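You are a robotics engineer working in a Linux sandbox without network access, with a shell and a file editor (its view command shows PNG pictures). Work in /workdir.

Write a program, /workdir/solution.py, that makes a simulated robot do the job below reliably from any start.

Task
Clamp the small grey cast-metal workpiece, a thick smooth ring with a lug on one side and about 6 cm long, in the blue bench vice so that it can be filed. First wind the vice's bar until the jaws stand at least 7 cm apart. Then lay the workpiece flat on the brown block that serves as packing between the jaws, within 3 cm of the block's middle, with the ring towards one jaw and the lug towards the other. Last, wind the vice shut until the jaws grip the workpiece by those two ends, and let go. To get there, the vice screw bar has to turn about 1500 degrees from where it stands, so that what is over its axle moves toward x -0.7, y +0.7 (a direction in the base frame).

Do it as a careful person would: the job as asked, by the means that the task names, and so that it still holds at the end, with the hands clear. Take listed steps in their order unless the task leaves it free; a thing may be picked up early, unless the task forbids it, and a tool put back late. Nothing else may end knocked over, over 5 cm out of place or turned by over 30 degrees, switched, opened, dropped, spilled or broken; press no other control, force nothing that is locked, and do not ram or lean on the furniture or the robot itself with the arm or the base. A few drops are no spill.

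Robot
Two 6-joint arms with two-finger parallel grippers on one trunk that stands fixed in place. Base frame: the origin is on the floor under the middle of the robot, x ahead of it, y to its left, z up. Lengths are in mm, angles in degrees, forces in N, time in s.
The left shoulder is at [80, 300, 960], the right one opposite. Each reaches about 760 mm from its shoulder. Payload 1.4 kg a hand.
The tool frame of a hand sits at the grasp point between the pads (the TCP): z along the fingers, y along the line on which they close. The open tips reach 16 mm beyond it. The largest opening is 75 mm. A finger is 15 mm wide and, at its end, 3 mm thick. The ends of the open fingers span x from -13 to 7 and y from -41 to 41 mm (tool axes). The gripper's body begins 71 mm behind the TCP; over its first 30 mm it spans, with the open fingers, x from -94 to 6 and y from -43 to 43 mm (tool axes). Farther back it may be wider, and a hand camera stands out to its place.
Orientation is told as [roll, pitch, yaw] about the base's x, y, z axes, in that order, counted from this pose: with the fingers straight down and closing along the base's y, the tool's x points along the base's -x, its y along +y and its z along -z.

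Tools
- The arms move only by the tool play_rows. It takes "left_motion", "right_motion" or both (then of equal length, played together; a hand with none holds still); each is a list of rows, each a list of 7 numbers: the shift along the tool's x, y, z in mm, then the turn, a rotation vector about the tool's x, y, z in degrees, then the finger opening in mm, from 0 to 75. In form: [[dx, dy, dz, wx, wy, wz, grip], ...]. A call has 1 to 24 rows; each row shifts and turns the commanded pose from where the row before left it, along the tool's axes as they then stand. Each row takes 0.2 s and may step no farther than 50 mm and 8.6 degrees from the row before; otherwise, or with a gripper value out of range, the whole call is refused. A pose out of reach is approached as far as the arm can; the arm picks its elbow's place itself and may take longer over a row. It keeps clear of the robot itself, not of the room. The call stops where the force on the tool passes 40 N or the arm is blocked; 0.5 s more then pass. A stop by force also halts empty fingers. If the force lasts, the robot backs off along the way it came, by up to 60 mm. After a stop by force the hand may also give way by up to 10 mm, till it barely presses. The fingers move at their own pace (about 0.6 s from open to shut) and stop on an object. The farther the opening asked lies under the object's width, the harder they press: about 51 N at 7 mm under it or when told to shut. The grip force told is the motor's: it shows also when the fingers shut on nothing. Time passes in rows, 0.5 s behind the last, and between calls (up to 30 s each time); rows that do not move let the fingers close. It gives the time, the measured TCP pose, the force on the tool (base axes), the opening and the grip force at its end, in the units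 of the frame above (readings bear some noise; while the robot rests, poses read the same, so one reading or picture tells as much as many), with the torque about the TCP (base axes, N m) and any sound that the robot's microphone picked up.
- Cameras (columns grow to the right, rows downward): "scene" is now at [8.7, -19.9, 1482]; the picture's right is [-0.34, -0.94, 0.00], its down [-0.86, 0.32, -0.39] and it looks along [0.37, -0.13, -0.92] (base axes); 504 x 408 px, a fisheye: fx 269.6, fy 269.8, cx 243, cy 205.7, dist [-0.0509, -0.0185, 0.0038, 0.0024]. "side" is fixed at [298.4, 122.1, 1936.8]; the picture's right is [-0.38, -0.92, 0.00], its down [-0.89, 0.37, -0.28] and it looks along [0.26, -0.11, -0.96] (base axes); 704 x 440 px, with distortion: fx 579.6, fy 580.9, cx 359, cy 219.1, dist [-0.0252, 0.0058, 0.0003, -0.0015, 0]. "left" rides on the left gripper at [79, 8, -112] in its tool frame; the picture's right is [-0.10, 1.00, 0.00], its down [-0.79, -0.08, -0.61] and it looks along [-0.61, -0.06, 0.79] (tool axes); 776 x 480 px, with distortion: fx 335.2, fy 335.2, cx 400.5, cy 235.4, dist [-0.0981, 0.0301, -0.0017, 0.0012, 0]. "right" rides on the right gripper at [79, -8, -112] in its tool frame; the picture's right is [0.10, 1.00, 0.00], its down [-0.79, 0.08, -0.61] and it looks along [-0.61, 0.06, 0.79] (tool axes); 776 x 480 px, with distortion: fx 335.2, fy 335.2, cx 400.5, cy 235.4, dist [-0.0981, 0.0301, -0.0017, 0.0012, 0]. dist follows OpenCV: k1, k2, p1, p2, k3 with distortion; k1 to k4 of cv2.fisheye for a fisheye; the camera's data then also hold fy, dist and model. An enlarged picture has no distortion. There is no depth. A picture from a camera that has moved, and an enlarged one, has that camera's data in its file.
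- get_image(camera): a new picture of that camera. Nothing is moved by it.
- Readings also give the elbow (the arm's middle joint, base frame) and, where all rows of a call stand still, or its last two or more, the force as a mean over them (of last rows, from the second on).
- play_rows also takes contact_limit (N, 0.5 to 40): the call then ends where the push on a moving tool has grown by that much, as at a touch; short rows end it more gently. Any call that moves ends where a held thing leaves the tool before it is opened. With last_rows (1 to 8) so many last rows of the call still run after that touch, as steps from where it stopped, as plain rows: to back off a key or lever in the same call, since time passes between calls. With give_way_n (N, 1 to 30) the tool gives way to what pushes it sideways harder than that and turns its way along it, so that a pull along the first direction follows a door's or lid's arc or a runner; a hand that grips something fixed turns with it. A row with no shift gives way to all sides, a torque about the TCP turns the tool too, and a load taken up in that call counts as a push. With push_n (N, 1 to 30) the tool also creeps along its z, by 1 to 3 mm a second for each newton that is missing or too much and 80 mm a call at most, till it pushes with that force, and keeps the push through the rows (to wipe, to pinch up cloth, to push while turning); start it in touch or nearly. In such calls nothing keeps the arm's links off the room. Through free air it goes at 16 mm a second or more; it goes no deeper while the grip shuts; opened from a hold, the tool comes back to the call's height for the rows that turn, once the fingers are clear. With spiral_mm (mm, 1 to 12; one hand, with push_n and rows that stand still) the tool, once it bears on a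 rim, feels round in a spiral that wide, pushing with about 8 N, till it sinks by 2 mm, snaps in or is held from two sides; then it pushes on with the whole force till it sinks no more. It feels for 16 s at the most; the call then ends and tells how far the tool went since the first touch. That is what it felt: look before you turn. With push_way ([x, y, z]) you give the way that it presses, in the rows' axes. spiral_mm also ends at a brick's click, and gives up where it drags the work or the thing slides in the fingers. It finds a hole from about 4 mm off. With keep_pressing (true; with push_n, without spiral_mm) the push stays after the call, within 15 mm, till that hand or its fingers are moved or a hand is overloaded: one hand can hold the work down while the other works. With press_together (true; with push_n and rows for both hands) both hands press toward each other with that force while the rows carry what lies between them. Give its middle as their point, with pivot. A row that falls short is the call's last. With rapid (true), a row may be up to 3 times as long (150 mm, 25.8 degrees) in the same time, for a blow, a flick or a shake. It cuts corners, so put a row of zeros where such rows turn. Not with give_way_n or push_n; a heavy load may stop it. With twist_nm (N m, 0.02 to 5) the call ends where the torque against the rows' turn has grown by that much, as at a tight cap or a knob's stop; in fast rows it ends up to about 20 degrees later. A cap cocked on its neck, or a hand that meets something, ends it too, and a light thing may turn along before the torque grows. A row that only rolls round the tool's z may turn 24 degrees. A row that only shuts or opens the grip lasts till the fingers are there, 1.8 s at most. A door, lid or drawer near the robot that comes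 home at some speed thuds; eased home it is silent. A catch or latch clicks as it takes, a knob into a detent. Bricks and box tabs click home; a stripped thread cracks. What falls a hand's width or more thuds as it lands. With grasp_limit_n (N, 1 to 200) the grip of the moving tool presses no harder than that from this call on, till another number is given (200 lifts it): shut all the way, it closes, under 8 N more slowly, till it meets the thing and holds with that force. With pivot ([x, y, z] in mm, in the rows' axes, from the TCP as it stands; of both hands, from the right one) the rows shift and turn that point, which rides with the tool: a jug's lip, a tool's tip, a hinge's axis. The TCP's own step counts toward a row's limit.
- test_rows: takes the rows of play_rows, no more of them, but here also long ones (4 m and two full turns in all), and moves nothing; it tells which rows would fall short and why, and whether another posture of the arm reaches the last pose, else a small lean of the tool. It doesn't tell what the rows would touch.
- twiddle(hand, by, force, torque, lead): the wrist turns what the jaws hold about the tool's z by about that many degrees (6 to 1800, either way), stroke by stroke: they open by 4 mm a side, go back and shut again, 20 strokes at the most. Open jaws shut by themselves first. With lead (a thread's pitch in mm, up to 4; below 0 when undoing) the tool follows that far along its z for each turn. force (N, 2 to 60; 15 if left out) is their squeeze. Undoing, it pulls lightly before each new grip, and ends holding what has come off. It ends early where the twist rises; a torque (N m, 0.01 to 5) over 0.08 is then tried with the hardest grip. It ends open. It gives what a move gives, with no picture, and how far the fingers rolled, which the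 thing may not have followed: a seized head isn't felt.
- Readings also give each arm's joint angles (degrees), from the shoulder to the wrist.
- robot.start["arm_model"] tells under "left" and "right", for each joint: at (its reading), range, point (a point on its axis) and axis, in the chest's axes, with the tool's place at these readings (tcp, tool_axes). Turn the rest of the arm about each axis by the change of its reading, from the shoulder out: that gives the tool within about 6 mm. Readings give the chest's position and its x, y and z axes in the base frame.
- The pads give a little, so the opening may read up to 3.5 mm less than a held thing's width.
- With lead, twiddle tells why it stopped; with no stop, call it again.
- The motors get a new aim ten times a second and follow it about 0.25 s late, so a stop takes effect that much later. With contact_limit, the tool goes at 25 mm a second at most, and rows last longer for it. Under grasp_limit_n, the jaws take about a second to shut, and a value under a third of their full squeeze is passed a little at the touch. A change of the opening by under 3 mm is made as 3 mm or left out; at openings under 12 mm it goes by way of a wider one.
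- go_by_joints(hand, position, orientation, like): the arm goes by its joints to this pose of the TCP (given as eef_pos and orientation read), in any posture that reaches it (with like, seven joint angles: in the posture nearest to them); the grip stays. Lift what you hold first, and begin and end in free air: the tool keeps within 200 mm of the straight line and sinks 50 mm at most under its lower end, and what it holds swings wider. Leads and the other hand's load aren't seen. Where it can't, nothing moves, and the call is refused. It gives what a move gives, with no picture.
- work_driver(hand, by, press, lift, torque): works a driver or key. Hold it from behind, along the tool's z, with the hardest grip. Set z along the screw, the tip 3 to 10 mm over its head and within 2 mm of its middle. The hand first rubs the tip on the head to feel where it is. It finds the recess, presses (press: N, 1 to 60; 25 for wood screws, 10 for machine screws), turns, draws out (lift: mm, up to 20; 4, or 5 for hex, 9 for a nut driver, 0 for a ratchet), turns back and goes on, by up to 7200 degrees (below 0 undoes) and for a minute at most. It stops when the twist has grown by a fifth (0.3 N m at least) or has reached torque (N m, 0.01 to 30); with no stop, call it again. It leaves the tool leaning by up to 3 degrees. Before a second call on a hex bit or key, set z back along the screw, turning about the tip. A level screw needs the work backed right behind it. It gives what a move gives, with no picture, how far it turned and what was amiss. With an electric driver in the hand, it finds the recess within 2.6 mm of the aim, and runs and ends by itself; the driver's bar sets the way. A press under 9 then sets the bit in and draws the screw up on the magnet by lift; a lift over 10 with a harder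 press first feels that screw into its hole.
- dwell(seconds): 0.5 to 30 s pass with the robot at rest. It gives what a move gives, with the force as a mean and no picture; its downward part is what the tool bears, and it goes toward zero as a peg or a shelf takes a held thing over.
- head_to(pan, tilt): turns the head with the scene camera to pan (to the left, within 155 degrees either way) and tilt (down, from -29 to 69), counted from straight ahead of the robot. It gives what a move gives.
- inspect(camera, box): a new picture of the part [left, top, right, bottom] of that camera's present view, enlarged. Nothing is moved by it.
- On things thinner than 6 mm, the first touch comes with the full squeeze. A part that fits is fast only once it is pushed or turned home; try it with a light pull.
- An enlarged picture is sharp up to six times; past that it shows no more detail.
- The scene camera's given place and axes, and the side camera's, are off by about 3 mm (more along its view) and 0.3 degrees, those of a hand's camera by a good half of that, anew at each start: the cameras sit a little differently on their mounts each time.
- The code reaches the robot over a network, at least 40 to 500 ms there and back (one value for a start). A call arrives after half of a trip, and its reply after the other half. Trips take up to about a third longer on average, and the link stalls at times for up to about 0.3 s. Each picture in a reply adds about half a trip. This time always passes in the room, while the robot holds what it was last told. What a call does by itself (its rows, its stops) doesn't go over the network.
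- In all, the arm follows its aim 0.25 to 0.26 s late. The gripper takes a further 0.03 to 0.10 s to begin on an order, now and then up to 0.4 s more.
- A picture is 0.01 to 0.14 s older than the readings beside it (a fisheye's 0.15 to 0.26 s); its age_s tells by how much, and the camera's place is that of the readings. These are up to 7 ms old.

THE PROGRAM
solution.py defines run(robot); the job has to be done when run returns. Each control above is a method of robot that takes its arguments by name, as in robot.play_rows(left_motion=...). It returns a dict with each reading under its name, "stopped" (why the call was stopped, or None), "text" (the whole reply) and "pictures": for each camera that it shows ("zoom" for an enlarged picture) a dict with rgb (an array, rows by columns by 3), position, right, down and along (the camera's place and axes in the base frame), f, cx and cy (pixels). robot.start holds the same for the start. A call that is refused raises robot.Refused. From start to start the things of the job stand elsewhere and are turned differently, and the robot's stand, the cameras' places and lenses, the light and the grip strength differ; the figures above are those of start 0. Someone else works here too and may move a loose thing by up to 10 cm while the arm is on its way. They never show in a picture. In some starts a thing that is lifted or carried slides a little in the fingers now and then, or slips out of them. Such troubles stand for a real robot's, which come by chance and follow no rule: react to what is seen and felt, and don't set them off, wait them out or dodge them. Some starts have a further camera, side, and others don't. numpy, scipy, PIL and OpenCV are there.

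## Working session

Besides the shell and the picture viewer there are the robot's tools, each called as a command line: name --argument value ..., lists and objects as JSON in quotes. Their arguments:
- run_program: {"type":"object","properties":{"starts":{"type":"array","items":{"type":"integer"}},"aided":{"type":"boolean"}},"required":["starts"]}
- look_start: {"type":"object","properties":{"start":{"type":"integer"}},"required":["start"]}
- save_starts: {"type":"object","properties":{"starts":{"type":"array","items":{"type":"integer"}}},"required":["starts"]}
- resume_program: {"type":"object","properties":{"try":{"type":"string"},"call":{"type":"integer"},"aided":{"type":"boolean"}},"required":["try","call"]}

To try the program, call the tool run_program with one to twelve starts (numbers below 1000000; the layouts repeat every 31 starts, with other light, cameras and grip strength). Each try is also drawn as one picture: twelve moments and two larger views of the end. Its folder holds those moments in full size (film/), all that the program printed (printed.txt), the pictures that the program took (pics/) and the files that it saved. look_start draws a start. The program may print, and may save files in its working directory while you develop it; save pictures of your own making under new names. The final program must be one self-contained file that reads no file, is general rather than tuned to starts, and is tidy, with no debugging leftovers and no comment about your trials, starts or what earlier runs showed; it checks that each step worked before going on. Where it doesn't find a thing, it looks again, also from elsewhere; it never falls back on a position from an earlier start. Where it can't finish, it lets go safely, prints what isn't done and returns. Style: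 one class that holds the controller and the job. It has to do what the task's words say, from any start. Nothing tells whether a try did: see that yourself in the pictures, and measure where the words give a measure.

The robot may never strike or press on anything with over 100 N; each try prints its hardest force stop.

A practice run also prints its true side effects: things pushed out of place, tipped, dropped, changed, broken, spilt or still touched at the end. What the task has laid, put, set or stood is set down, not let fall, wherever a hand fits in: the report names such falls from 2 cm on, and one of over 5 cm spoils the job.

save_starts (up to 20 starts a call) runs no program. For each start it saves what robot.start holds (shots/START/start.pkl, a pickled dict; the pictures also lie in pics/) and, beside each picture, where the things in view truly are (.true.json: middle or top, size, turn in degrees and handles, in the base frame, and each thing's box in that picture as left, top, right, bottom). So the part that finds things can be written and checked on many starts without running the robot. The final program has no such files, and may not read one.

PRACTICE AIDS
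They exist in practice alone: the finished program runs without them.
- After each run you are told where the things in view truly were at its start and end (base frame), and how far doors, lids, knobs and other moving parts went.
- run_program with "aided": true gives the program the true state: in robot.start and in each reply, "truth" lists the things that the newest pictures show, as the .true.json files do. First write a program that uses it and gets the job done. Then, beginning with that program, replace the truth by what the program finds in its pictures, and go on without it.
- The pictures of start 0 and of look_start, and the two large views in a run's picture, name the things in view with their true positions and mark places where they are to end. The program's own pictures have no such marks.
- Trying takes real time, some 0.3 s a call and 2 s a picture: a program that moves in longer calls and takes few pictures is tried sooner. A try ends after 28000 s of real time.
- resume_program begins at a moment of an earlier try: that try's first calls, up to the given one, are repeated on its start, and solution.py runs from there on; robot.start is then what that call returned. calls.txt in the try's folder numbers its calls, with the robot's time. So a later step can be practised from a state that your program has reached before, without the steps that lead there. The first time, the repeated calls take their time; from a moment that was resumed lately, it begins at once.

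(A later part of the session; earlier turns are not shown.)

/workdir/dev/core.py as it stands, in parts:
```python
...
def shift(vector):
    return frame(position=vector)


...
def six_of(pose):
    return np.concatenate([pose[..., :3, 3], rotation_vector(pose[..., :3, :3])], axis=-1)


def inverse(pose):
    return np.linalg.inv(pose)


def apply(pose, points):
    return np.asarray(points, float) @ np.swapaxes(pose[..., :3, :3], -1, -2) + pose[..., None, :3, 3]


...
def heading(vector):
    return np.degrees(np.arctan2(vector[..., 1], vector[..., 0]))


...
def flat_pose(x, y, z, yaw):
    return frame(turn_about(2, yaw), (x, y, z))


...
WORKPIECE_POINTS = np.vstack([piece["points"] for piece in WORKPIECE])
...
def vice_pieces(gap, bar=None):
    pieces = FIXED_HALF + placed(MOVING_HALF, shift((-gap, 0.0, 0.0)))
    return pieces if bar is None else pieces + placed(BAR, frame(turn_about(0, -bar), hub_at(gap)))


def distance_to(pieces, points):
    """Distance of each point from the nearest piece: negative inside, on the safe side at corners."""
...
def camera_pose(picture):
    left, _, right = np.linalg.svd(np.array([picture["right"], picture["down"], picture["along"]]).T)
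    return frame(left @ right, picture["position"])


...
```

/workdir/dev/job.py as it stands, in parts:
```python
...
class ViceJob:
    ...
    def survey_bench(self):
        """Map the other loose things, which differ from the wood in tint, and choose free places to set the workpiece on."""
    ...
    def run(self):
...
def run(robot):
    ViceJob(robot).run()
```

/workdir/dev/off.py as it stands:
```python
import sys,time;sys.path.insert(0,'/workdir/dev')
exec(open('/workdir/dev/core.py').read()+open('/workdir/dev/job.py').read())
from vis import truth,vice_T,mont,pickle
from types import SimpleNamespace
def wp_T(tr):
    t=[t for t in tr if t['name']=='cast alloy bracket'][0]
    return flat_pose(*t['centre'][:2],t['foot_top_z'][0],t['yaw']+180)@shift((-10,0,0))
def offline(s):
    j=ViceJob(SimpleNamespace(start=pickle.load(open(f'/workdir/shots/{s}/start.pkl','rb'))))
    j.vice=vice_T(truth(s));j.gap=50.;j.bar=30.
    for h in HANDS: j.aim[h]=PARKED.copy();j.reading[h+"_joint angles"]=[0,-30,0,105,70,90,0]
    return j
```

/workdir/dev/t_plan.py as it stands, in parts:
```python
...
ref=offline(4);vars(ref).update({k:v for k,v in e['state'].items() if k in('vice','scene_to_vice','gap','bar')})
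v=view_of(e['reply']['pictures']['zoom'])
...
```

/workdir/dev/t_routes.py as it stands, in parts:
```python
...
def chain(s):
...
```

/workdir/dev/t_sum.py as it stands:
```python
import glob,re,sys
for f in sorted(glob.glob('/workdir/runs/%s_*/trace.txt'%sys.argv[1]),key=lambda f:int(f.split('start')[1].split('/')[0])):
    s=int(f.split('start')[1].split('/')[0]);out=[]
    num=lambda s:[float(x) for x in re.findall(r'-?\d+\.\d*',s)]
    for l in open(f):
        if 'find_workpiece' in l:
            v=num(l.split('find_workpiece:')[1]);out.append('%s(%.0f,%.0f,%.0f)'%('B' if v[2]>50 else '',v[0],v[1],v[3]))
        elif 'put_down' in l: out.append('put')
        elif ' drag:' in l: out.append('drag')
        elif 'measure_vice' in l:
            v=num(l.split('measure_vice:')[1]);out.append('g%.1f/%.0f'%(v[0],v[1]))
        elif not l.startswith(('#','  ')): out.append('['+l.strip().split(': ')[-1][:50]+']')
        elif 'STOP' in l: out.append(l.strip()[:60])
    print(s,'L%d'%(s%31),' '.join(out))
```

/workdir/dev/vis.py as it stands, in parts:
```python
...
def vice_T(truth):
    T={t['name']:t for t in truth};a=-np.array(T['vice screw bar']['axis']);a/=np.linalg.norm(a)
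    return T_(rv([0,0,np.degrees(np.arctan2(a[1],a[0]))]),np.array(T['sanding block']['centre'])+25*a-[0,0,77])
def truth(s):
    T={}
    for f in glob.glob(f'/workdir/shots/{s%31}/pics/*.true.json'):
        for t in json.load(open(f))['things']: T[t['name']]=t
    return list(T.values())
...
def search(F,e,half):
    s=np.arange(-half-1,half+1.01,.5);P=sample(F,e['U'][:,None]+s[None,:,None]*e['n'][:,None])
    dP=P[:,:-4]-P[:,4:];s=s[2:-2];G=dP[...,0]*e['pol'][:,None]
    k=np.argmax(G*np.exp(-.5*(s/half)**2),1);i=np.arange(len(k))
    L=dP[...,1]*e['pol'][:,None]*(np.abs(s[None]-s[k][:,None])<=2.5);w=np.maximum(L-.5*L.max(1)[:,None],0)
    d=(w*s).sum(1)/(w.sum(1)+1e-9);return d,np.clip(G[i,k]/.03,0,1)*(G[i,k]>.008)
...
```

run_program --starts '[423,424,425,426,427,428,429,430,431,449,450,452]'

```text
start 423: the program ran to its end; ended at 243 s after 132 calls; force stops 0; side effects: none; picture: runs/035_start423/film.png
truly, at the start (base frame, mm): vice screw bar middle [475.0, -170.0, 914.0], turned to 3000.0 degrees (shut 0.0, open 200.0); cast alloy bracket middle [634.0, -49.0, 877.0], turned 65.0 degrees; sanding block middle [572.0, -170.0, 945.0], turned -90.0 degrees; vice jaw middle [550.0, -170.0, 938.0], slid to 50.0 (shut 0.0, open 80.0); front wheel axle middle [630.0, 159.0, 878.0], turned 0.0 degrees; greasy drive sprocket middle [690.0, 160.0, 873.0], turned -90.0 degrees; axle nut middle [630.0, 67.0, 878.0], turned 0.0 degrees
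truly, at the end (base frame, mm): vice screw bar middle [466.0, -170.0, 914.0], turned to 3532.5 degrees (shut 0.0, open 200.0); cast alloy bracket middle [569.0, -171.0, 969.0], turned 0.0 degrees; sanding block middle [563.0, -170.0, 945.0], turned -90.0 degrees
truly, parts that move: vice screw bar turns from 0 (shut) to 200 (open) degrees: 3000 at the start, 3000 to 4489.4 on the way, 3532.5 at the end; vice jaw slides from 0 (shut) to 80 (open) mm: 50 at the start, 50 to 74.8 on the way, 58.9 at the end; kitchen scale tare button slides from 0 (shut) to 2 (open) mm: -0 at the start, -0 to -0 on the way, -0 at the end; bench grinder switch turns from -7 (shut) to 7 (open) degrees: -7 at the start, -7 to -7 on the way, -7 at the end
The workpiece is clamped in the vice.

start 424: the program ran to its end; ended at 240 s after 156 calls; force stops 0; side effects: none; picture: runs/035_start424/film.png
truly, at the start (base frame, mm): vice screw bar middle [425.0, -120.0, 914.0], turned to 3000.0 degrees (shut 0.0, open 200.0); cast alloy bracket middle [717.0, 89.0, 877.0], turned 79.0 degrees; sanding block middle [522.0, -120.0, 945.0], turned -90.0 degrees; front wheel axle middle [580.0, 209.0, 878.0], turned 0.0 degrees; vice jaw middle [500.0, -120.0, 938.0], slid to 50.0 (shut 0.0, open 80.0); axle nut middle [580.0, 117.0, 878.0], turned 0.0 degrees; greasy drive sprocket middle [640.0, 210.0, 873.0], turned -90.0 degrees; kitchen scale tare button middle [794.0, 165.0, 887.0], slid to -0.0 (shut 0.0, open 2.0); red sorting tray middle [770.0, -520.0, 978.0], turned -90.0 degrees
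truly, at the end (base frame, mm): vice screw bar middle [416.0, -120.0, 914.0], turned to 3532.5 degrees (shut 0.0, open 200.0); cast alloy bracket middle [519.0, -122.0, 969.0], turned 0.0 degrees; sanding block middle [514.0, -120.0, 945.0], turned -90.0 degrees; front wheel axle middle [580.0, 209.0, 878.0], turned 0.0 degrees; axle nut middle [580.0, 117.0, 878.0], turned 0.0 degrees; vice jaw middle [491.0, -120.0, 938.0], slid to 58.9 (shut 0.0, open 80.0); greasy drive sprocket middle [640.0, 210.0, 873.0], turned -90.0 degrees
truly, parts that move: vice screw bar turns from 0 (shut) to 200 (open) degrees: 3000 at the start, 3000 to 4487.8 on the way, 3532.5 at the end; vice jaw slides from 0 (shut) to 80 (open) mm: 50 at the start, 50 to 74.8 on the way, 58.9 at the end; kitchen scale tare button slides from 0 (shut) to 2 (open) mm: -0 at the start, -0 to -0 on the way, -0 at the end; bench grinder switch turns from -7 (shut) to 7 (open) degrees: -7 at the start, -7 to -7 on the way, -7 at the end; bench grinder wheels turns from 0 (shut) to 180 (open) degrees: 0 at the start, 0 to 0 on the way, 0 at the end
The workpiece is clamped in the vice.

start 425: the program ran to its end; ended at 203 s after 119 calls; force stops 0; side effects: none; picture: runs/035_start425/film.png
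truly, at the start (base frame, mm): vice screw bar middle [425.0, -120.0, 914.0], turned to 3000.0 degrees (shut 0.0, open 200.0); cast alloy bracket middle [626.0, 15.0, 877.0], turned -39.0 degrees; sanding block middle [522.0, -120.0, 945.0], turned -90.0 degrees; front wheel axle middle [580.0, 209.0, 878.0], turned 0.0 degrees; vice jaw middle [500.0, -120.0, 938.0], slid to 50.0 (shut 0.0, open 80.0); axle nut middle [580.0, 117.0, 878.0], turned 0.0 degrees; greasy drive sprocket middle [640.0, 210.0, 873.0], turned -90.0 degrees; kitchen scale tare button middle [794.0, 165.0, 887.0], slid to -0.0 (shut 0.0, open 2.0); red sorting tray middle [770.0, -520.0, 978.0], turned -90.0 degrees
truly, at the end (base frame, mm): vice screw bar middle [416.0, -120.0, 914.0], turned to 3532.2 degrees (shut 0.0, open 200.0); cast alloy bracket middle [519.0, -108.0, 969.0], turned 0.0 degrees; sanding block middle [514.0, -120.0, 945.0], turned -90.0 degrees; front wheel axle middle [580.0, 209.0, 878.0], turned 0.0 degrees; axle nut middle [580.0, 117.0, 878.0], turned 0.0 degrees; greasy drive sprocket middle [640.0, 210.0, 873.0], turned -90.0 degrees
truly, parts that move: vice screw bar turns from 0 (shut) to 200 (open) degrees: 3000 at the start, 3000 to 4489.7 on the way, 3532.2 at the end; vice jaw slides from 0 (shut) to 80 (open) mm: 50 at the start, 50 to 74.8 on the way, 58.9 at the end; kitchen scale tare button slides from 0 (shut) to 2 (open) mm: -0 at the start, -0 to -0 on the way, -0 at the end; bench grinder switch turns from -7 (shut) to 7 (open) degrees: -7 at the start, -7 to -7 on the way, -7 at the end
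The workpiece is clamped in the vice.

start 426: the program ran to its end; ended at 217 s after 135 calls; force stops 0; side effects: none; picture: runs/035_start426/film.png
truly, at the start (base frame, mm): vice screw bar middle [475.0, -20.0, 914.0], turned to 3000.0 degrees (shut 0.0, open 200.0); cast alloy bracket middle [705.0, 87.0, 877.0], turned -155.0 degrees; sanding block middle [572.0, -20.0, 945.0], turned -90.0 degrees; front wheel axle middle [630.0, 309.0, 878.0], turned 0.0 degrees; axle nut middle [630.0, 217.0, 878.0], turned 0.0 degrees; greasy drive sprocket middle [690.0, 310.0, 873.0], turned -90.0 degrees; vice jaw middle [550.0, -20.0, 938.0], slid to 50.0 (shut 0.0, open 80.0); red sorting tray middle [820.0, -420.0, 978.0], turned -90.0 degrees; kitchen scale tare button middle [844.0, 265.0, 887.0], slid to -0.0 (shut 0.0, open 2.0)
truly, at the end (base frame, mm): vice screw bar middle [466.0, -20.0, 914.0], turned to 3534.4 degrees (shut 0.0, open 200.0); cast alloy bracket middle [568.0, -19.0, 969.0], turned -180.0 degrees; sanding block middle [563.0, -20.0, 945.0], turned -90.0 degrees; front wheel axle middle [630.0, 309.0, 878.0], turned 0.0 degrees; vice jaw middle [541.0, -20.0, 938.0], slid to 58.9 (shut 0.0, open 80.0); axle nut middle [630.0, 217.0, 878.0], turned 0.0 degrees
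truly, parts that move: vice screw bar turns from 0 (shut) to 200 (open) degrees: 3000 at the start, 3000 to 4486.1 on the way, 3534.4 at the end; vice jaw slides from 0 (shut) to 80 (open) mm: 50 at the start, 50 to 74.8 on the way, 58.9 at the end; kitchen scale tare button slides from 0 (shut) to 2 (open) mm: -0 at the start, -0 to -0 on the way, -0 at the end; bench grinder switch turns from -7 (shut) to 7 (open) degrees: -7 at the start, -7 to -7 on the way, -7 at the end; bench grinder wheels turns from 0 (shut) to 180 (open) degrees: 0 at the start, 0 to 0 on the way, 0 at the end
The workpiece is clamped in the vice.

start 427: the program ran to its end; ended at 270 s after 203 calls; force stops 0; side effects: none; picture: runs/035_start427/film.png
truly, at the start (base frame, mm): vice screw bar middle [633.0, -103.0, 914.0], turned to 3000.0 degrees (shut 0.0, open 200.0); cast alloy bracket middle [702.0, 147.0, 877.0], turned 68.0 degrees; sanding block middle [701.0, -34.0, 945.0], turned -45.0 degrees; front wheel axle middle [510.0, 240.0, 878.0], turned 45.0 degrees; greasy drive sprocket middle [552.0, 283.0, 873.0], turned -45.0 degrees; axle nut middle [575.0, 175.0, 878.0], turned 45.0 degrees; vice jaw middle [686.0, -50.0, 938.0], slid to 50.0 (shut 0.0, open 80.0); kitchen scale tare button middle [692.0, 360.0, 887.0], slid to -0.0 (shut 0.0, open 2.0); round engine cover middle [536.0, 627.0, 877.0], turned -25.0 degrees; kitchen scale middle [714.0, 460.0, 877.0], turned -45.0 degrees
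truly, at the end (base frame, mm): vice screw bar middle [626.0, -109.0, 914.0], turned to 3532.9 degrees (shut 0.0, open 200.0); cast alloy bracket middle [691.0, -28.0, 969.0], turned 45.0 degrees; sanding block middle [695.0, -40.0, 945.0], turned -45.0 degrees; front wheel axle middle [510.0, 240.0, 878.0], turned 45.0 degrees; greasy drive sprocket middle [552.0, 283.0, 873.0], turned -45.0 degrees; axle nut middle [575.0, 175.0, 878.0], turned 45.0 degrees; round engine cover middle [536.0, 627.0, 877.0], turned -25.0 degrees
truly, parts that move: vice screw bar turns from 0 (shut) to 200 (open) degrees: 3000 at the start, 3000 to 4487.9 on the way, 3532.9 at the end; vice jaw slides from 0 (shut) to 80 (open) mm: 50 at the start, 50 to 74.8 on the way, 58.9 at the end; kitchen scale tare button slides from 0 (shut) to 2 (open) mm: -0 at the start, -0 to -0 on the way, -0 at the end; bench grinder switch turns from -7 (shut) to 7 (open) degrees: -7 at the start, -7 to -7 on the way, -7 at the end; bench grinder wheels turns from 0 (shut) to 180 (open) degrees: 0 at the start, 0 to 0 on the way, 0 at the end
The workpiece is clamped in the vice.

start 428: the program ran to its end; ended at 257 s after 143 calls; force stops 0; side effects: none; picture: runs/035_start428/film.png
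truly, at the start (base frame, mm): vice screw bar middle [475.0, -70.0, 914.0], turned to 3000.0 degrees (shut 0.0, open 200.0); cast alloy bracket middle [749.0, 144.0, 877.0], turned 156.0 degrees; sanding block middle [572.0, -70.0, 945.0], turned -90.0 degrees; front wheel axle middle [630.0, 259.0, 878.0], turned 0.0 degrees; axle nut middle [630.0, 167.0, 878.0], turned 0.0 degrees; vice jaw middle [550.0, -70.0, 938.0], slid to 50.0 (shut 0.0, open 80.0); greasy drive sprocket middle [690.0, 260.0, 873.0], turned -90.0 degrees
truly, at the end (base frame, mm): vice screw bar middle [466.0, -70.0, 914.0], turned to 3532.8 degrees (shut 0.0, open 200.0); cast alloy bracket middle [568.0, -56.0, 969.0], turned -180.0 degrees; sanding block middle [563.0, -70.0, 945.0], turned -90.0 degrees; front wheel axle middle [630.0, 259.0, 878.0], turned 0.0 degrees; vice jaw middle [541.0, -70.0, 938.0], slid to 58.9 (shut 0.0, open 80.0); axle nut middle [630.0, 167.0, 878.0], turned 0.0 degrees
truly, parts that move: vice screw bar turns from 0 (shut) to 200 (open) degrees: 3000 at the start, 3000 to 4486.1 on the way, 3532.8 at the end; vice jaw slides from 0 (shut) to 80 (open) mm: 50 at the start, 50 to 74.8 on the way, 58.9 at the end; kitchen scale tare button slides from 0 (shut) to 2 (open) mm: -0 at the start, -0 to -0 on the way, -0 at the end; bench grinder switch turns from -7 (shut) to 7 (open) degrees: -7 at the start, -7 to -7 on the way, -7 at the end; bench grinder wheels turns from 0 (shut) to 180 (open) degrees: 0 at the start, 0 to 0 on the way, 0 at the end
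The workpiece is clamped in the vice.

start 429: the program ran to its end; ended at 214 s after 138 calls; force stops 0; side effects: none; picture: runs/035_start429/film.png
truly, at the start (base frame, mm): vice screw bar middle [475.0, -120.0, 914.0], turned to 3000.0 degrees (shut 0.0, open 200.0); cast alloy bracket middle [720.0, 126.0, 877.0], turned 160.0 degrees; sanding block middle [572.0, -120.0, 945.0], turned -90.0 degrees; vice jaw middle [550.0, -120.0, 938.0], slid to 50.0 (shut 0.0, open 80.0); front wheel axle middle [630.0, 209.0, 878.0], turned 0.0 degrees; axle nut middle [630.0, 117.0, 878.0], turned 0.0 degrees; greasy drive sprocket middle [690.0, 210.0, 873.0], turned -90.0 degrees
truly, at the end (base frame, mm): vice screw bar middle [466.0, -120.0, 914.0], turned to 3533.4 degrees (shut 0.0, open 200.0); cast alloy bracket middle [568.0, -124.0, 969.0], turned -180.0 degrees; sanding block middle [563.0, -120.0, 945.0], turned -90.0 degrees; front wheel axle middle [630.0, 209.0, 878.0], turned 0.0 degrees; vice jaw middle [541.0, -120.0, 938.0], slid to 58.9 (shut 0.0, open 80.0); axle nut middle [630.0, 117.0, 878.0], turned 0.0 degrees
truly, parts that move: vice screw bar turns from 0 (shut) to 200 (open) degrees: 3000 at the start, 3000 to 4486.9 on the way, 3533.4 at the end; vice jaw slides from 0 (shut) to 80 (open) mm: 50 at the start, 50 to 74.8 on the way, 58.9 at the end; kitchen scale tare button slides from 0 (shut) to 2 (open) mm: -0 at the start, -0 to -0 on the way, -0 at the end; bench grinder switch turns from -7 (shut) to 7 (open) degrees: -7 at the start, -7 to -7 on the way, -7 at the end
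The workpiece is clamped in the vice.

start 430: the program ran to its end; ended at 229 s after 136 calls; force stops 0; side effects: none; picture: runs/035_start430/film.png
truly, at the start (base frame, mm): vice screw bar middle [525.0, -120.0, 914.0], turned to 3000.0 degrees (shut 0.0, open 200.0); cast alloy bracket middle [695.0, 25.0, 877.0], turned 37.0 degrees; sanding block middle [622.0, -120.0, 945.0], turned -90.0 degrees; vice jaw middle [600.0, -120.0, 938.0], slid to 50.0 (shut 0.0, open 80.0); front wheel axle middle [680.0, 209.0, 878.0], turned 0.0 degrees; axle nut middle [680.0, 117.0, 878.0], turned 0.0 degrees; greasy drive sprocket middle [740.0, 210.0, 873.0], turned -90.0 degrees
truly, at the end (base frame, mm): vice screw bar middle [516.0, -120.0, 914.0], turned to 3534.7 degrees (shut 0.0, open 200.0); cast alloy bracket middle [619.0, -116.0, 969.0], turned 0.0 degrees; sanding block middle [613.0, -120.0, 945.0], turned -90.0 degrees
truly, parts that move: vice screw bar turns from 0 (shut) to 200 (open) degrees: 3000 at the start, 3000 to 4484.5 on the way, 3534.7 at the end; vice jaw slides from 0 (shut) to 80 (open) mm: 50 at the start, 50 to 74.7 on the way, 58.9 at the end; kitchen scale tare button slides from 0 (shut) to 2 (open) mm: -0 at the start, -0 to -0 on the way, -0 at the end; bench grinder switch turns from -7 (shut) to 7 (open) degrees: -7 at the start, -7 to -7 on the way, -7 at the end
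The workpiece is clamped in the vice.

start 431: the program ran to its end; ended at 336 s after 168 calls; force stops 0; side effects: none; picture: runs/035_start431/film.png
truly, at the start (base frame, mm): vice screw bar middle [392.0, 4.0, 914.0], turned to 3000.0 degrees (shut 0.0, open 200.0); cast alloy bracket middle [684.0, -92.0, 877.0], turned 180.0 degrees; sanding block middle [461.0, -65.0, 945.0], turned -135.0 degrees; red sorting tray middle [354.0, -523.0, 978.0], turned -135.0 degrees; vice jaw middle [445.0, -49.0, 938.0], slid to 50.0 (shut 0.0, open 80.0); axle nut middle [670.0, 62.0, 878.0], turned -45.0 degrees; yellow sorting tray middle [258.0, -619.0, 978.0], turned -131.0 degrees; front wheel axle middle [735.0, 127.0, 878.0], turned -45.0 degrees; rusty exhaust hanger middle [799.0, -233.0, 885.0], turned -60.0 degrees; degreaser spray bottle middle [502.0, -658.0, 1072.0], turned -135.0 degrees; top tool cabinet drawer middle [203.0, -670.0, 863.0], slid to 0.0 (shut 0.0, open 375.0); greasy drive sprocket middle [778.0, 85.0, 873.0], turned -135.0 degrees; bench grinder switch middle [831.0, -364.0, 896.0], turned to -7.0 degrees (shut -7.0, open 7.0); second tool cabinet drawer middle [203.0, -670.0, 755.0], slid to 0.0 (shut 0.0, open 375.0); degreaser spray bottle trigger middle [524.0, -636.0, 1140.0], turned to -0.0 degrees (shut 0.0, open 20.0)
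truly, at the end (base frame, mm): vice screw bar middle [386.0, 10.0, 914.0], turned to 3532.9 degrees (shut 0.0, open 200.0); cast alloy bracket middle [459.0, -62.0, 969.0], turned 135.0 degrees; sanding block middle [455.0, -59.0, 945.0], turned -135.0 degrees; red sorting tray middle [354.0, -523.0, 978.0], turned -135.0 degrees; yellow sorting tray middle [258.0, -619.0, 978.0], turned -131.0 degrees; green sorting tray middle [163.0, -714.0, 978.0], turned -127.0 degrees; top tool cabinet drawer middle [203.0, -670.0, 863.0], slid to 0.0 (shut 0.0, open 375.0); degreaser spray bottle middle [502.0, -658.0, 1072.0], turned -135.0 degrees; degreaser spray bottle trigger middle [524.0, -636.0, 1140.0], turned to -0.0 degrees (shut 0.0, open 20.0); safety goggles middle [346.0, -813.0, 997.0], turned -135.0 degrees; vice jaw middle [439.0, -43.0, 938.0], slid to 58.9 (shut 0.0, open 80.0); second tool cabinet drawer middle [203.0, -670.0, 755.0], slid to 0.0 (shut 0.0, open 375.0)
truly, parts that move: vice screw bar turns from 0 (shut) to 200 (open) degrees: 3000 at the start, 3000 to 4670 on the way, 3532.9 at the end; vice jaw slides from 0 (shut) to 80 (open) mm: 50 at the start, 50 to 77.8 on the way, 58.9 at the end; top tool cabinet drawer slides from 0 (shut) to 375 (open) mm: 0 at the start, 0 to 0 on the way, 0 at the end; bench grinder switch turns from -7 (shut) to 7 (open) degrees: -7 at the start, -7 to -7 on the way, -7 at the end; second tool cabinet drawer slides from 0 (shut) to 375 (open) mm: 0 at the start, 0 to 0 on the way, 0 at the end; degreaser spray bottle trigger turns from 0 (shut) to 20 (open) degrees: -0 at the start, -0 to -0 on the way, -0 at the end; kitchen scale tare button slides from 0 (shut) to 2 (open) mm: -0 at the start, -0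 to -0 on the way, -0 at the end; bench grinder wheels turns from 0 (shut) to 180 (open) degrees: 0 at the start, 0 to 0 on the way, 0 at the end
The workpiece is clamped in the vice.

start 449: the program ran to its end; ended at 188 s after 117 calls; force stops 0; side effects: none; picture: runs/035_start449/film.png
truly, at the start (base frame, mm): vice screw bar middle [421.0, 180.0, 914.0], turned to 3000.0 degrees (shut 0.0, open 200.0); cast alloy bracket middle [536.0, 477.0, 877.0], turned 97.0 degrees; sanding block middle [489.0, 249.0, 945.0], turned -45.0 degrees; axle nut middle [363.0, 457.0, 878.0], turned 45.0 degrees; vice jaw middle [473.0, 233.0, 938.0], slid to 50.0 (shut 0.0, open 80.0); front wheel axle middle [298.0, 523.0, 878.0], turned 45.0 degrees; greasy drive sprocket middle [339.0, 566.0, 873.0], turned -45.0 degrees; kitchen scale tare button middle [480.0, 643.0, 887.0], slid to -0.0 (shut 0.0, open 2.0)
truly, at the end (base frame, mm): vice screw bar middle [414.0, 174.0, 914.0], turned to 3532.6 degrees (shut 0.0, open 200.0); cast alloy bracket middle [489.0, 245.0, 969.0], turned 45.0 degrees; sanding block middle [484.0, 242.0, 945.0], turned -45.0 degrees; front wheel axle middle [298.0, 523.0, 878.0], turned 45.0 degrees; axle nut middle [363.0, 457.0, 878.0], turned 45.0 degrees; greasy drive sprocket middle [339.0, 566.0, 873.0], turned -45.0 degrees; kitchen scale tare button middle [480.0, 643.0, 887.0], slid to -0.0 (shut 0.0, open 2.0); vice jaw middle [467.0, 227.0, 938.0], slid to 58.9 (shut 0.0, open 80.0)
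truly, parts that move: vice screw bar turns from 0 (shut) to 200 (open) degrees: 3000 at the start, 3000 to 4497.8 on the way, 3532.6 at the end; vice jaw slides from 0 (shut) to 80 (open) mm: 50 at the start, 50 to 75 on the way, 58.9 at the end; kitchen scale tare button slides from 0 (shut) to 2 (open) mm: -0 at the start, -0 to -0 on the way, -0 at the end; bench grinder switch turns from -7 (shut) to 7 (open) degrees: -7 at the start, -7 to -7 on the way, -7 at the end; bench grinder wheels turns from 0 (shut) to 180 (open) degrees: 0 at the start, 0 to 0 on the way, 0 at the end
The workpiece is clamped in the vice.

start 450: the program ran to its end; ended at 269 s after 154 calls; force stops 0; side effects: none; picture: runs/035_start450/film.png
truly, at the start (base frame, mm): vice screw bar middle [475.0, -170.0, 914.0], turned to 3000.0 degrees (shut 0.0, open 200.0); cast alloy bracket middle [715.0, 73.0, 877.0], turned -89.0 degrees; sanding block middle [572.0, -170.0, 945.0], turned -90.0 degrees; vice jaw middle [550.0, -170.0, 938.0], slid to 50.0 (shut 0.0, open 80.0); front wheel axle middle [630.0, 159.0, 878.0], turned 0.0 degrees; greasy drive sprocket middle [690.0, 160.0, 873.0], turned -90.0 degrees; axle nut middle [630.0, 67.0, 878.0], turned 0.0 degrees
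truly, at the end (base frame, mm): vice screw bar middle [466.0, -170.0, 914.0], turned to 3533.4 degrees (shut 0.0, open 200.0); cast alloy bracket middle [569.0, -173.0, 969.0], turned 0.0 degrees; sanding block middle [563.0, -170.0, 945.0], turned -90.0 degrees
truly, parts that move: vice screw bar turns from 0 (shut) to 200 (open) degrees: 3000 at the start, 3000 to 4490.1 on the way, 3533.4 at the end; vice jaw slides from 0 (shut) to 80 (open) mm: 50 at the start, 50 to 74.8 on the way, 58.9 at the end; kitchen scale tare button slides from 0 (shut) to 2 (open) mm: -0 at the start, -0 to -0 on the way, -0 at the end; bench grinder switch turns from -7 (shut) to 7 (open) degrees: -7 at the start, -7 to -7 on the way, -7 at the end
The workpiece is clamped in the vice.

start 452: the program ran to its end; ended at 198 s after 139 calls; force stops 0; side effects: none; picture: runs/035_start452/film.png
truly, at the start (base frame, mm): vice screw bar middle [525.0, -70.0, 914.0], turned to 3000.0 degrees (shut 0.0, open 200.0); cast alloy bracket middle [751.0, 131.0, 877.0], turned -178.0 degrees; sanding block middle [622.0, -70.0, 945.0], turned -90.0 degrees; front wheel axle middle [680.0, 259.0, 878.0], turned 0.0 degrees; vice jaw middle [600.0, -70.0, 938.0], slid to 50.0 (shut 0.0, open 80.0); axle nut middle [680.0, 167.0, 878.0], turned 0.0 degrees; greasy drive sprocket middle [740.0, 260.0, 873.0], turned -90.0 degrees
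truly, at the end (base frame, mm): vice screw bar middle [516.0, -70.0, 914.0], turned to 3549.0 degrees (shut 0.0, open 200.0); cast alloy bracket middle [618.0, -55.0, 969.0], turned 178.0 degrees; sanding block middle [613.0, -71.0, 945.0], turned -89.0 degrees
truly, parts that move: vice screw bar turns from 0 (shut) to 200 (open) degrees: 3000 at the start, 3000 to 4484.1 on the way, 3549 at the end; vice jaw slides from 0 (shut) to 80 (open) mm: 50 at the start, 50 to 74.7 on the way, 59.1 at the end; kitchen scale tare button slides from 0 (shut) to 2 (open) mm: -0 at the start, -0 to -0 on the way, -0 at the end; bench grinder switch turns from -7 (shut) to 7 (open) degrees: -7 at the start, -7 to -7 on the way, -7 at the end
The workpiece is clamped in the vice.
```

```bash
cd /workdir/dev; export OMP_NUM_THREADS=1; python3 - <<'EOF' 
import subprocess
print(subprocess.run('cd /workdir; python3 dev/t_sum.py 035',shell=True,capture_output=True,text=True).stdout)
EOF
cat > t_lay.py <<'EOF'
from off import *
np.set_printoptions(precision=0,suppress=True,linewidth=200)
R=[]
for s in range(31):
    tr=truth(s);V=vice_T(tr);P=wp_T(tr);q=inverse(V)@P
    d=[np.linalg.norm((P[:3,3]-(80,y,960))) for y in (300,-300)]
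    R.append((round(heading(V[:3,0])),round(V[0,3]),round(V[1,3]),s,q[:2,3],round(heading(q[:3,0])),np.array(d)))
for r in sorted(R,key=lambda r:r[:3]): print(*r)
EOF
python3 t_lay.py
```

```text
423 L20 g77.0/80 (40,130,-116) drag (32,185,-116) put B(-29,-1,177) g61.2/24 g61.2/22 [The workpiece is clamped in the vice.]
424 L21 g76.8/78 (172,220,-102) drag (62,202,-99) put B(-23,10,166) put B(-28,-2,179) g60.7/22 g60.7/22 [The workpiece is clamped in the vice.]
425 L22 g76.6/80 (87,128,142) put B(-30,12,-179) g60.3/22 g60.3/22 [The workpiece is clamped in the vice.]
426 L23 g76.9/76 (98,102,25) drag (45,182,25) put B(-45,-1,3) g61.4/33 g61.3/24 [The workpiece is clamped in the vice.]
427 L24 g76.0/76 (113,132,-158) put (57,165,168) put B(-30,12,176) g59.6/24 g59.6/22 [The workpiece is clamped in the vice.]
428 L25 g76.8/76 (142,218,-24) drag (81,212,-23) put B(-50,14,-1) g61.3/24 g61.2/22 [The workpiece is clamped in the vice.]
429 L26 g77.0/76 (113,250,-20) put (39,156,8) put B(-52,-5,3) g61.4/27 g61.3/22 [The workpiece is clamped in the vice.]
430 L27 g76.7/75 (56,151,-144) put (39,155,-171) put B(-32,5,-177) g61.1/30 g61.0/26 [The workpiece is clamped in the vice.]
431 L28 g78.7/81 (144,132,45) put (46,-142,12) put B(-51,-2,6) put B(-49,1,-0) g59.6/26 g59.6/26 [The workpiece is clamped in the vice.]
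449 L15 g77.3/88 (176,137,-129) put B(-24,-2,178) g61.1/24 g61.1/22 [The workpiece is clamped in the vice.]
450 L16 g76.9/81 (118,232,92) drag (32,177,94) put (58,172,161) put B(-30,-3,180) g60.9/24 g60.9/22 [The workpiece is clamped in the vice.]
452 L18 g76.6/74 (93,201,2) put B(-50,15,-4) g61.0/48 g60.8/39 [The workpiece is clamped in the vice.]

-45 479 -83 2 [165.  80.] 125 [729. 601.]
-45 479 -83 28 [145. 132.] 45 [718. 636.]
0 547 -170 12 [ 76. 147.] -154 [638. 617.]
0 547 -120 3 [ 55. 121.] -13 [609. 610.]
0 547 -120 21 [172. 219.] -101 [676. 759.]
0 547 -120 22 [ 87. 129.] 141 [632. 641.]
0 547 -70 1 [ 27. 142.] -74 [552. 625.]
0 547 -70 14 [141. 162.] 124 [649. 729.]
0 597 -170 16 [118. 233.] 91 [684. 737.]
0 597 -170 20 [ 41. 130.] -115 [660. 623.]
0 597 -170 30 [ 76. 133.] 87 [689. 656.]
0 597 -120 6 [ 35. 180.] -92 [609. 666.]
0 597 -120 10 [ 61. 193.] -173 [628. 694.]
0 597 -120 26 [114. 249.] -20 [660. 768.]
0 597 -70 4 [216. 163.] -132 [767. 837.]
0 597 -70 8 [106. 199.] -91 [653. 762.]
0 597 -70 9 [ 70. 154.] -147 [632. 708.]
0 597 -70 11 [ 64. 147.] 22 [629. 699.]
0 597 -70 25 [143. 218.] -24 [683. 803.]
0 597 -70 29 [156. 248.] -8 [690. 831.]
0 597 -20 23 [ 99. 103.] 25 [660. 731.]
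0 647 -120 27 [ 56. 151.] -143 [685. 711.]
0 647 -70 5 [176. 209.] -118 [766. 868.]
0 647 -70 18 [ 94. 201.] 2 [689. 794.]
45 507 267 15 [176. 136.] -128 [500. 914.]
45 507 267 19 [205. 164.] 161 [518. 949.]
45 507 338 13 [139. 185.] -121 [485. 957.]
45 649 55 0 [168. 100.] -86 [626. 828.]
45 649 55 7 [148.  83.] 11 [627. 809.]
45 719 -16 17 [193. 127.] 128 [697. 859.]
45 719 -16 24 [113. 131.] -157 [649. 780.]
```

```bash
cd /workdir/dev; export OMP_NUM_THREADS=1; cat > t_random.py <<'EOF'
import t_routes,t_plan
from t_plan import *
plain=t_plan.prepared
seed0,count=int(sys.argv[1]),int(sys.argv[2])
def prepared2(seed):
    rng=np.random.default_rng(seed)
    while True:
        s=rng.integers(31);V=vice_T(truth(s))
        if rng.random()<.4: V=V@shift((*rng.choice([-50,0,0,50],2),0))
        p=np.array([rng.uniform(25,216),rng.uniform(80,250),0]);yaw=rng.uniform(-180,180)
        P=flat_pose(*p,yaw);pts=apply(P,WORKPIECE_POINTS)
        d=min(np.linalg.norm(apply(V,[p])[0]-(80,y,960)) for y in (300,-300))
        dv=min(np.linalg.norm(V[:3,3]-(80,y,960)) for y in (300,-300))
        if d<735 and dv<700 and V[0,3]>470 and distance_to(vice_pieces(50.),pts).min()>8 and np.linalg.norm(pts[:,:2]-(33,237),axis=1).min()>30 and not ((pts[:,0]>215)&(pts[:,1]>255)).any(): break
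    j=offline(0);j.vice=V;j.wish=dict(j.aim);j.gap=77.;j.bar=90.
    j.look_at=lambda *a:(dict(v,hidden=v['hidden'].copy()),ref.scene_to_vice@camera_pose(v))
    j.piece=inverse(ref.vice)@wp_T(truth(4));j.survey_bench();j.piece=P
    print('V',six_of(V)[[0,1,5]],'p',p[:2],'yaw %.0f d %.0f'%(yaw,d),end=' ')
    return j
t_routes.prepared=prepared2
if __name__=='__main__':
  for seed in range(seed0,seed0+count):
    try: t_routes.chain(seed)
    except RuntimeError as e: print('L%d'%seed,'ERROR',e,flush=True)
EOF
timeout 570 python3 t_random.py 1000 90 > /tmp/rand1.txt 2>&1; wc -l /tmp/rand1.txt; python3 - <<'EOF'
import re
for l in open('/tmp/rand1.txt'):
    costs=[int(x) for x in re.findall(r' (\d+)\]',re.sub(r'^.*? L\d+','',l))]
    n=l.count('>');ok=bool(re.search(r'92\.\] az\S+ t\d+ l\d+ \d+\][^\[]*$',l))
    flag=('' if ok else 'FAIL ')+('NOWAY ' if 'NOWAY' in l else '')+('l14 ' if 'l14' in l else '')
    print(l.split(' L')[0],'L'+l.split(' L')[1][:4] if ' L' in l else '','moves',n,'drags',l.count('drag'),costs[:1],flag,l.split('ERROR')[1].strip() if 'ERROR' in l else '')
EOF
```

```text
90 /tmp/rand1.txt
V [ 597. -120.    0.] p [115. 115.] yaw 10 d 703 L1000 moves 1 drags 1 [24]  
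V [479. -83. -45.] p [189.  93.] yaw -108 d 623 L1001 moves 1 drags 0 [25]  
V [647. -20.   0.] p [ 99. 137.] yaw 20 d 697 L1002 moves 2 drags 0 [56]  
V [547. -70.   0.] p [151. 208.] yaw 80 d 646 L1003 moves 2 drags 1 [38]  
V [ 497. -170.    0.] p [ 98. 186.] yaw 121 d 595 L1004 moves 1 drags 0 [31]  
V [479. -83. -45.] p [ 56. 164.] yaw 78 d 634 L1005 moves 2 drags 1 [66]  
V [ 597. -170.    0.] p [ 82. 120.] yaw 108 d 656 L1006 moves 1 drags 0 [47]  
V [547. -70.   0.] p [148. 113.] yaw 32 d 673 L1007 moves 2 drags 0 [49]  
V [471. 373.  45.] p [105. 224.] yaw -17 d 443 L1008 moves 1 drags 0 [18]  
V [ 497. -120.    0.] p [ 79. 220.] yaw 39 d 542 L1009 moves 1 drags 0 [32]  
V [ 547. -120.    0.] p [200. 247.] yaw 126 d 695 L1010 moves 1 drags 1 [24]  
V [547. -20.   0.] p [153.  80.] yaw 125 d 671 L1011 moves 1 drags 0 [34]  
V [597. -70.   0.] p [135. 102.] yaw 177 d 711 L1012 moves 1 drags 1 [24]  
V [647. -20.   0.] p [110. 201.] yaw -94 d 694 L1013 moves 2 drags 1 [60]  
V [ 597. -120.    0.] p [ 90. 169.] yaw 36 d 663 L1014 moves 2 drags 0 [48]  
V [547. -70.   0.] p [158. 133.] yaw -63 d 674 L1015 moves 2 drags 0 [48]  
V [507. 267.  45.] p [ 93. 179.] yaw -31 d 409 L1016 moves 1 drags 0 [19]  
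V [479. -83. -45.] p [142. 160.] yaw -67 d 660 L1017 moves 2 drags 0 [49]  
V [647. -70.   0.] p [ 80. 182.] yaw -6 d 680 L1018 moves 1 drags 0 [62] l14  
V [ 547. -120.    0.] p [183. 116.] yaw 74 d 720 L1019 moves 0 drags 0 [] FAIL  
V [479. -83. -45.] p [129. 199.] yaw -36 d 691 L1020 moves 1 drags 1 [31]  
V [647. -70.   0.] p [ 47. 110.] yaw 163 d 673 L1021 moves 1 drags 0 [43]  
V [649.  55.  45.] p [176. 145.] yaw -130 d 598 L1022 moves 1 drags 0 [42]  
V [ 547. -170.    0.] p [ 76. 199.] yaw 100 d 614 L1023 moves 2 drags 0 [39]  
V [597. -70.   0.] p [180. 196.] yaw -97 d 724 L1024 moves 1 drags 1 [41]  
V [597. -70.   0.] p [149.  81.] yaw 38 d 732 L1025 moves 2 drags 1 [53]  
V [ 597. -120.    0.] p [109. 239.] yaw -145 d 658 L1026 moves 1 drags 0 [34]  
V [507. 338.  45.] p [154. 168.] yaw 139 d 502 L1027 moves 1 drags 0 [19]  
V [ 597. -170.    0.] p [110. 192.] yaw -92 d 692 L1028 moves 1 drags 1 [36]  
V [597. -70.   0.] p [128. 120.] yaw 116 d 697 L1029 moves 1 drags 1 [27]  
V [547. -20.   0.] p [135. 248.] yaw 70 d 613 L1030 moves 2 drags 0 [41]  
V [ 547. -120.    0.] p [ 35. 130.] yaw 127 d 587 L1031 moves 1 drags 0 [24]  
V [577. 338.  45.] p [161. 182.] yaw -50 d 566 L1032 moves 1 drags 0 [19]  
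V [597. -70.   0.] p [141. 129.] yaw -37 d 706 L1033 moves 1 drags 1 [35]  
V [ 479. -153.  -45.] p [123. 195.] yaw 147 d 661 L1034 moves 1 drags 1 [38]  
V [547. -70.   0.] p [ 80. 194.] yaw 72 d 582 L1035 moves 2 drags 0 [45]  
V [ 547. -120.    0.] p [177. 194.] yaw 177 d 689 L1036 moves 1 drags 1 [22]  
V [ 547. -170.    0.] p [112. 178.] yaw 92 d 655 L1037 moves 2 drags 0 [49]  
V [507. 338.  45.] p [ 98. 175.] yaw 44 d 448 L1038 moves 1 drags 0 [21]  
V [ 597. -170.    0.] p [131. 210.] yaw 72 d 704 L1039 moves 2 drags 1 [52]  
V [597. -70.   0.] p [161. 196.] yaw -105 d 706 L1040 moves 1 drags 1 [38]  
V [597. -70.   0.] p [103. 186.] yaw -64 d 653 L1041 moves 2 drags 0 [56]  
V [649.  55.  45.] p [212. 175.] yaw -66 d 603 L1042 moves 2 drags 0 [53]  
V [ 547. -170.    0.] p [190. 104.] yaw 32 d 704 L1043 moves 1 drags 2 [22]  
V [649.  55.  45.] p [150. 191.] yaw 57 d 548 L1044 moves 2 drags 0 [49]  
V [ 597. -120.    0.] p [132. 208.] yaw 17 d 689 L1045 moves 2 drags 0 [58]  
V [649.  55.  45.] p [150. 160.] yaw -68 d 570 L1046 moves 2 drags 0 [52]  
V [597. -70.   0.] p [ 88. 177.] yaw 102 d 642 L1047 moves 2 drags 0 [45]  
V [547. -70.   0.] p [ 67. 202.] yaw -144 d 567 L1048 moves 1 drags 0 [21]  
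V [597. -70.   0.] p [174. 204.] yaw -27 d 716 L1049 moves 1 drags 1 [35]  
V [ 597. -170.    0.] p [ 41. 130.] yaw 100 d 623 L1050 moves 2 drags 0 [44]  
V [ 597. -220.    0.] p [175.  88.] yaw 11 d 718 L1051 moves 0 drags 0 [] FAIL  
V [507. 267.  45.] p [105. 239.] yaw 141 d 403 L1052 moves 1 drags 0 [19]  
V [597. -70.   0.] p [160. 237.] yaw -124 d 696 L1053 moves 1 drags 1 [29]  
V [597. -70.   0.] p [117. 204.] yaw -37 d 662 L1054 moves 1 drags 0 [40]  
V [479. -83. -45.] p [185. 168.] yaw 147 d 686 L1055 moves 2 drags 1 [59]  
V [497. -70.   0.] p [137. 166.] yaw -16 d 597 L1056 moves 1 drags 0 [22]  
V [ 547. -170.    0.] p [197. 172.] yaw -175 d 734 L1057 moves 1 drags 1 [20]  
V [ 547. -220.    0.] p [176. 163.] yaw 140 d 693 L1058 moves 1 drags 1 [22]  
V [471. 302.  45.] p [ 85. 180.] yaw 160 d 386 L1059 moves 1 drags 0 [19]  
V [549. -83. -45.] p [110. 120.] yaw -145 d 677 L1060 moves 0 drags 0 [] FAIL  
V [649.  55.  45.] p [178. 163.] yaw 136 d 586 L1061 moves 1 drags 0 [36]  
V [ 547. -120.    0.] p [ 99. 194.] yaw 62 d 617 L1062 moves 2 drags 0 [44]  
V [ 547. -120.    0.] p [ 53. 129.] yaw 159 d 603 L1063 moves 1 drags 0 [24]  
V [684.  90.  45.] p [ 96. 146.] yaw -129 d 578 L1064 moves 2 drags 0 [60]  
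V [649.  55.  45.] p [161. 145.] yaw -164 d 588 L1065 moves 1 drags 0 [36]  
V [597. -70.   0.] p [ 30. 142.] yaw 106 d 600 L1066 moves 1 drags 0 [29]  
V [547. -70.   0.] p [ 26. 177.] yaw 12 d 537 L1067 moves 1 drags 0 [24]  
V [479. -83. -45.] p [ 57. 168.] yaw -91 d 638 L1068 moves 1 drags 1 [33]  
V [ 597. -170.    0.] p [ 55. 122.] yaw 117 d 632 L1069 moves 1 drags 0 [40]  
V [649.  55.  45.] p [ 36. 112.] yaw 135 d 541 L1070 moves 1 drags 0 [36]  
V [649.  55.  45.] p [ 47. 143.] yaw 120 d 521 L1071 moves 1 drags 0 [37]  
V [507. 338.  45.] p [178. 224.] yaw 121 d 517 L1072 moves 1 drags 0 [20]  
V [507. 338.  45.] p [140. 180.] yaw -25 d 486 L1073 moves 1 drags 0 [18]  
V [ 547. -170.    0.] p [131. 188.] yaw -55 d 668 L1074 moves 2 drags 0 [45]  
V [ 597. -120.    0.] p [145. 204.] yaw -27 d 702 L1075 moves 2 drags 1 [47]  
V [547. -20.   0.] p [123. 202.] yaw 75 d 608 L1076 moves 2 drags 0 [44]  
V [ 597. -120.    0.] p [160. 246.] yaw 89 d 705 L1077 moves 2 drags 1 [51]  
V [ 547. -120.    0.] p [170. 105.] yaw -127 d 704 L1078 moves 0 drags 0 [] FAIL  
V [597. -70.   0.] p [113. 174.] yaw 140 d 666 L1079 moves 1 drags 0 [30]  
V [549. -83. -45.] p [ 89. 114.] yaw 118 d 663 L1080 moves 0 drags 0 [] FAIL  
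V [647. -70.   0.] p [105. 181.] yaw 77 d 704 L1081 moves 2 drags 1 [58]  
V [613.  19.  45.] p [208. 198.] yaw -108 d 549 L1082 moves 2 drags 0 [41]  
V [ 547. -170.    0.] p [ 53. 191.] yaw -141 d 597 L1083 moves 1 drags 0 [22]  
V [ 547. -170.    0.] p [106. 139.] yaw 166 d 639 L1084 moves 1 drags 0 [23]  
V [ 547. -120.    0.] p [103. 240.] yaw -57 d 604 L1085 moves 2 drags 0 [41]  
V [649.  55.  45.] p [ 58. 166.] yaw -80 d 508 L1086 moves 2 drags 0 [52]  
V [507. 267.  45.] p [ 34. 171.] yaw 112 d 360 L1087 moves 1 drags 0 [19]  
V [479. -83. -45.] p [ 86. 221.] yaw -123 d 686 L1088 moves 1 drags 0 [33]  
V [ 547. -120.    0.] p [100. 224.] yaw -51 d 607 L1089 moves 2 drags 0 [41]  
```

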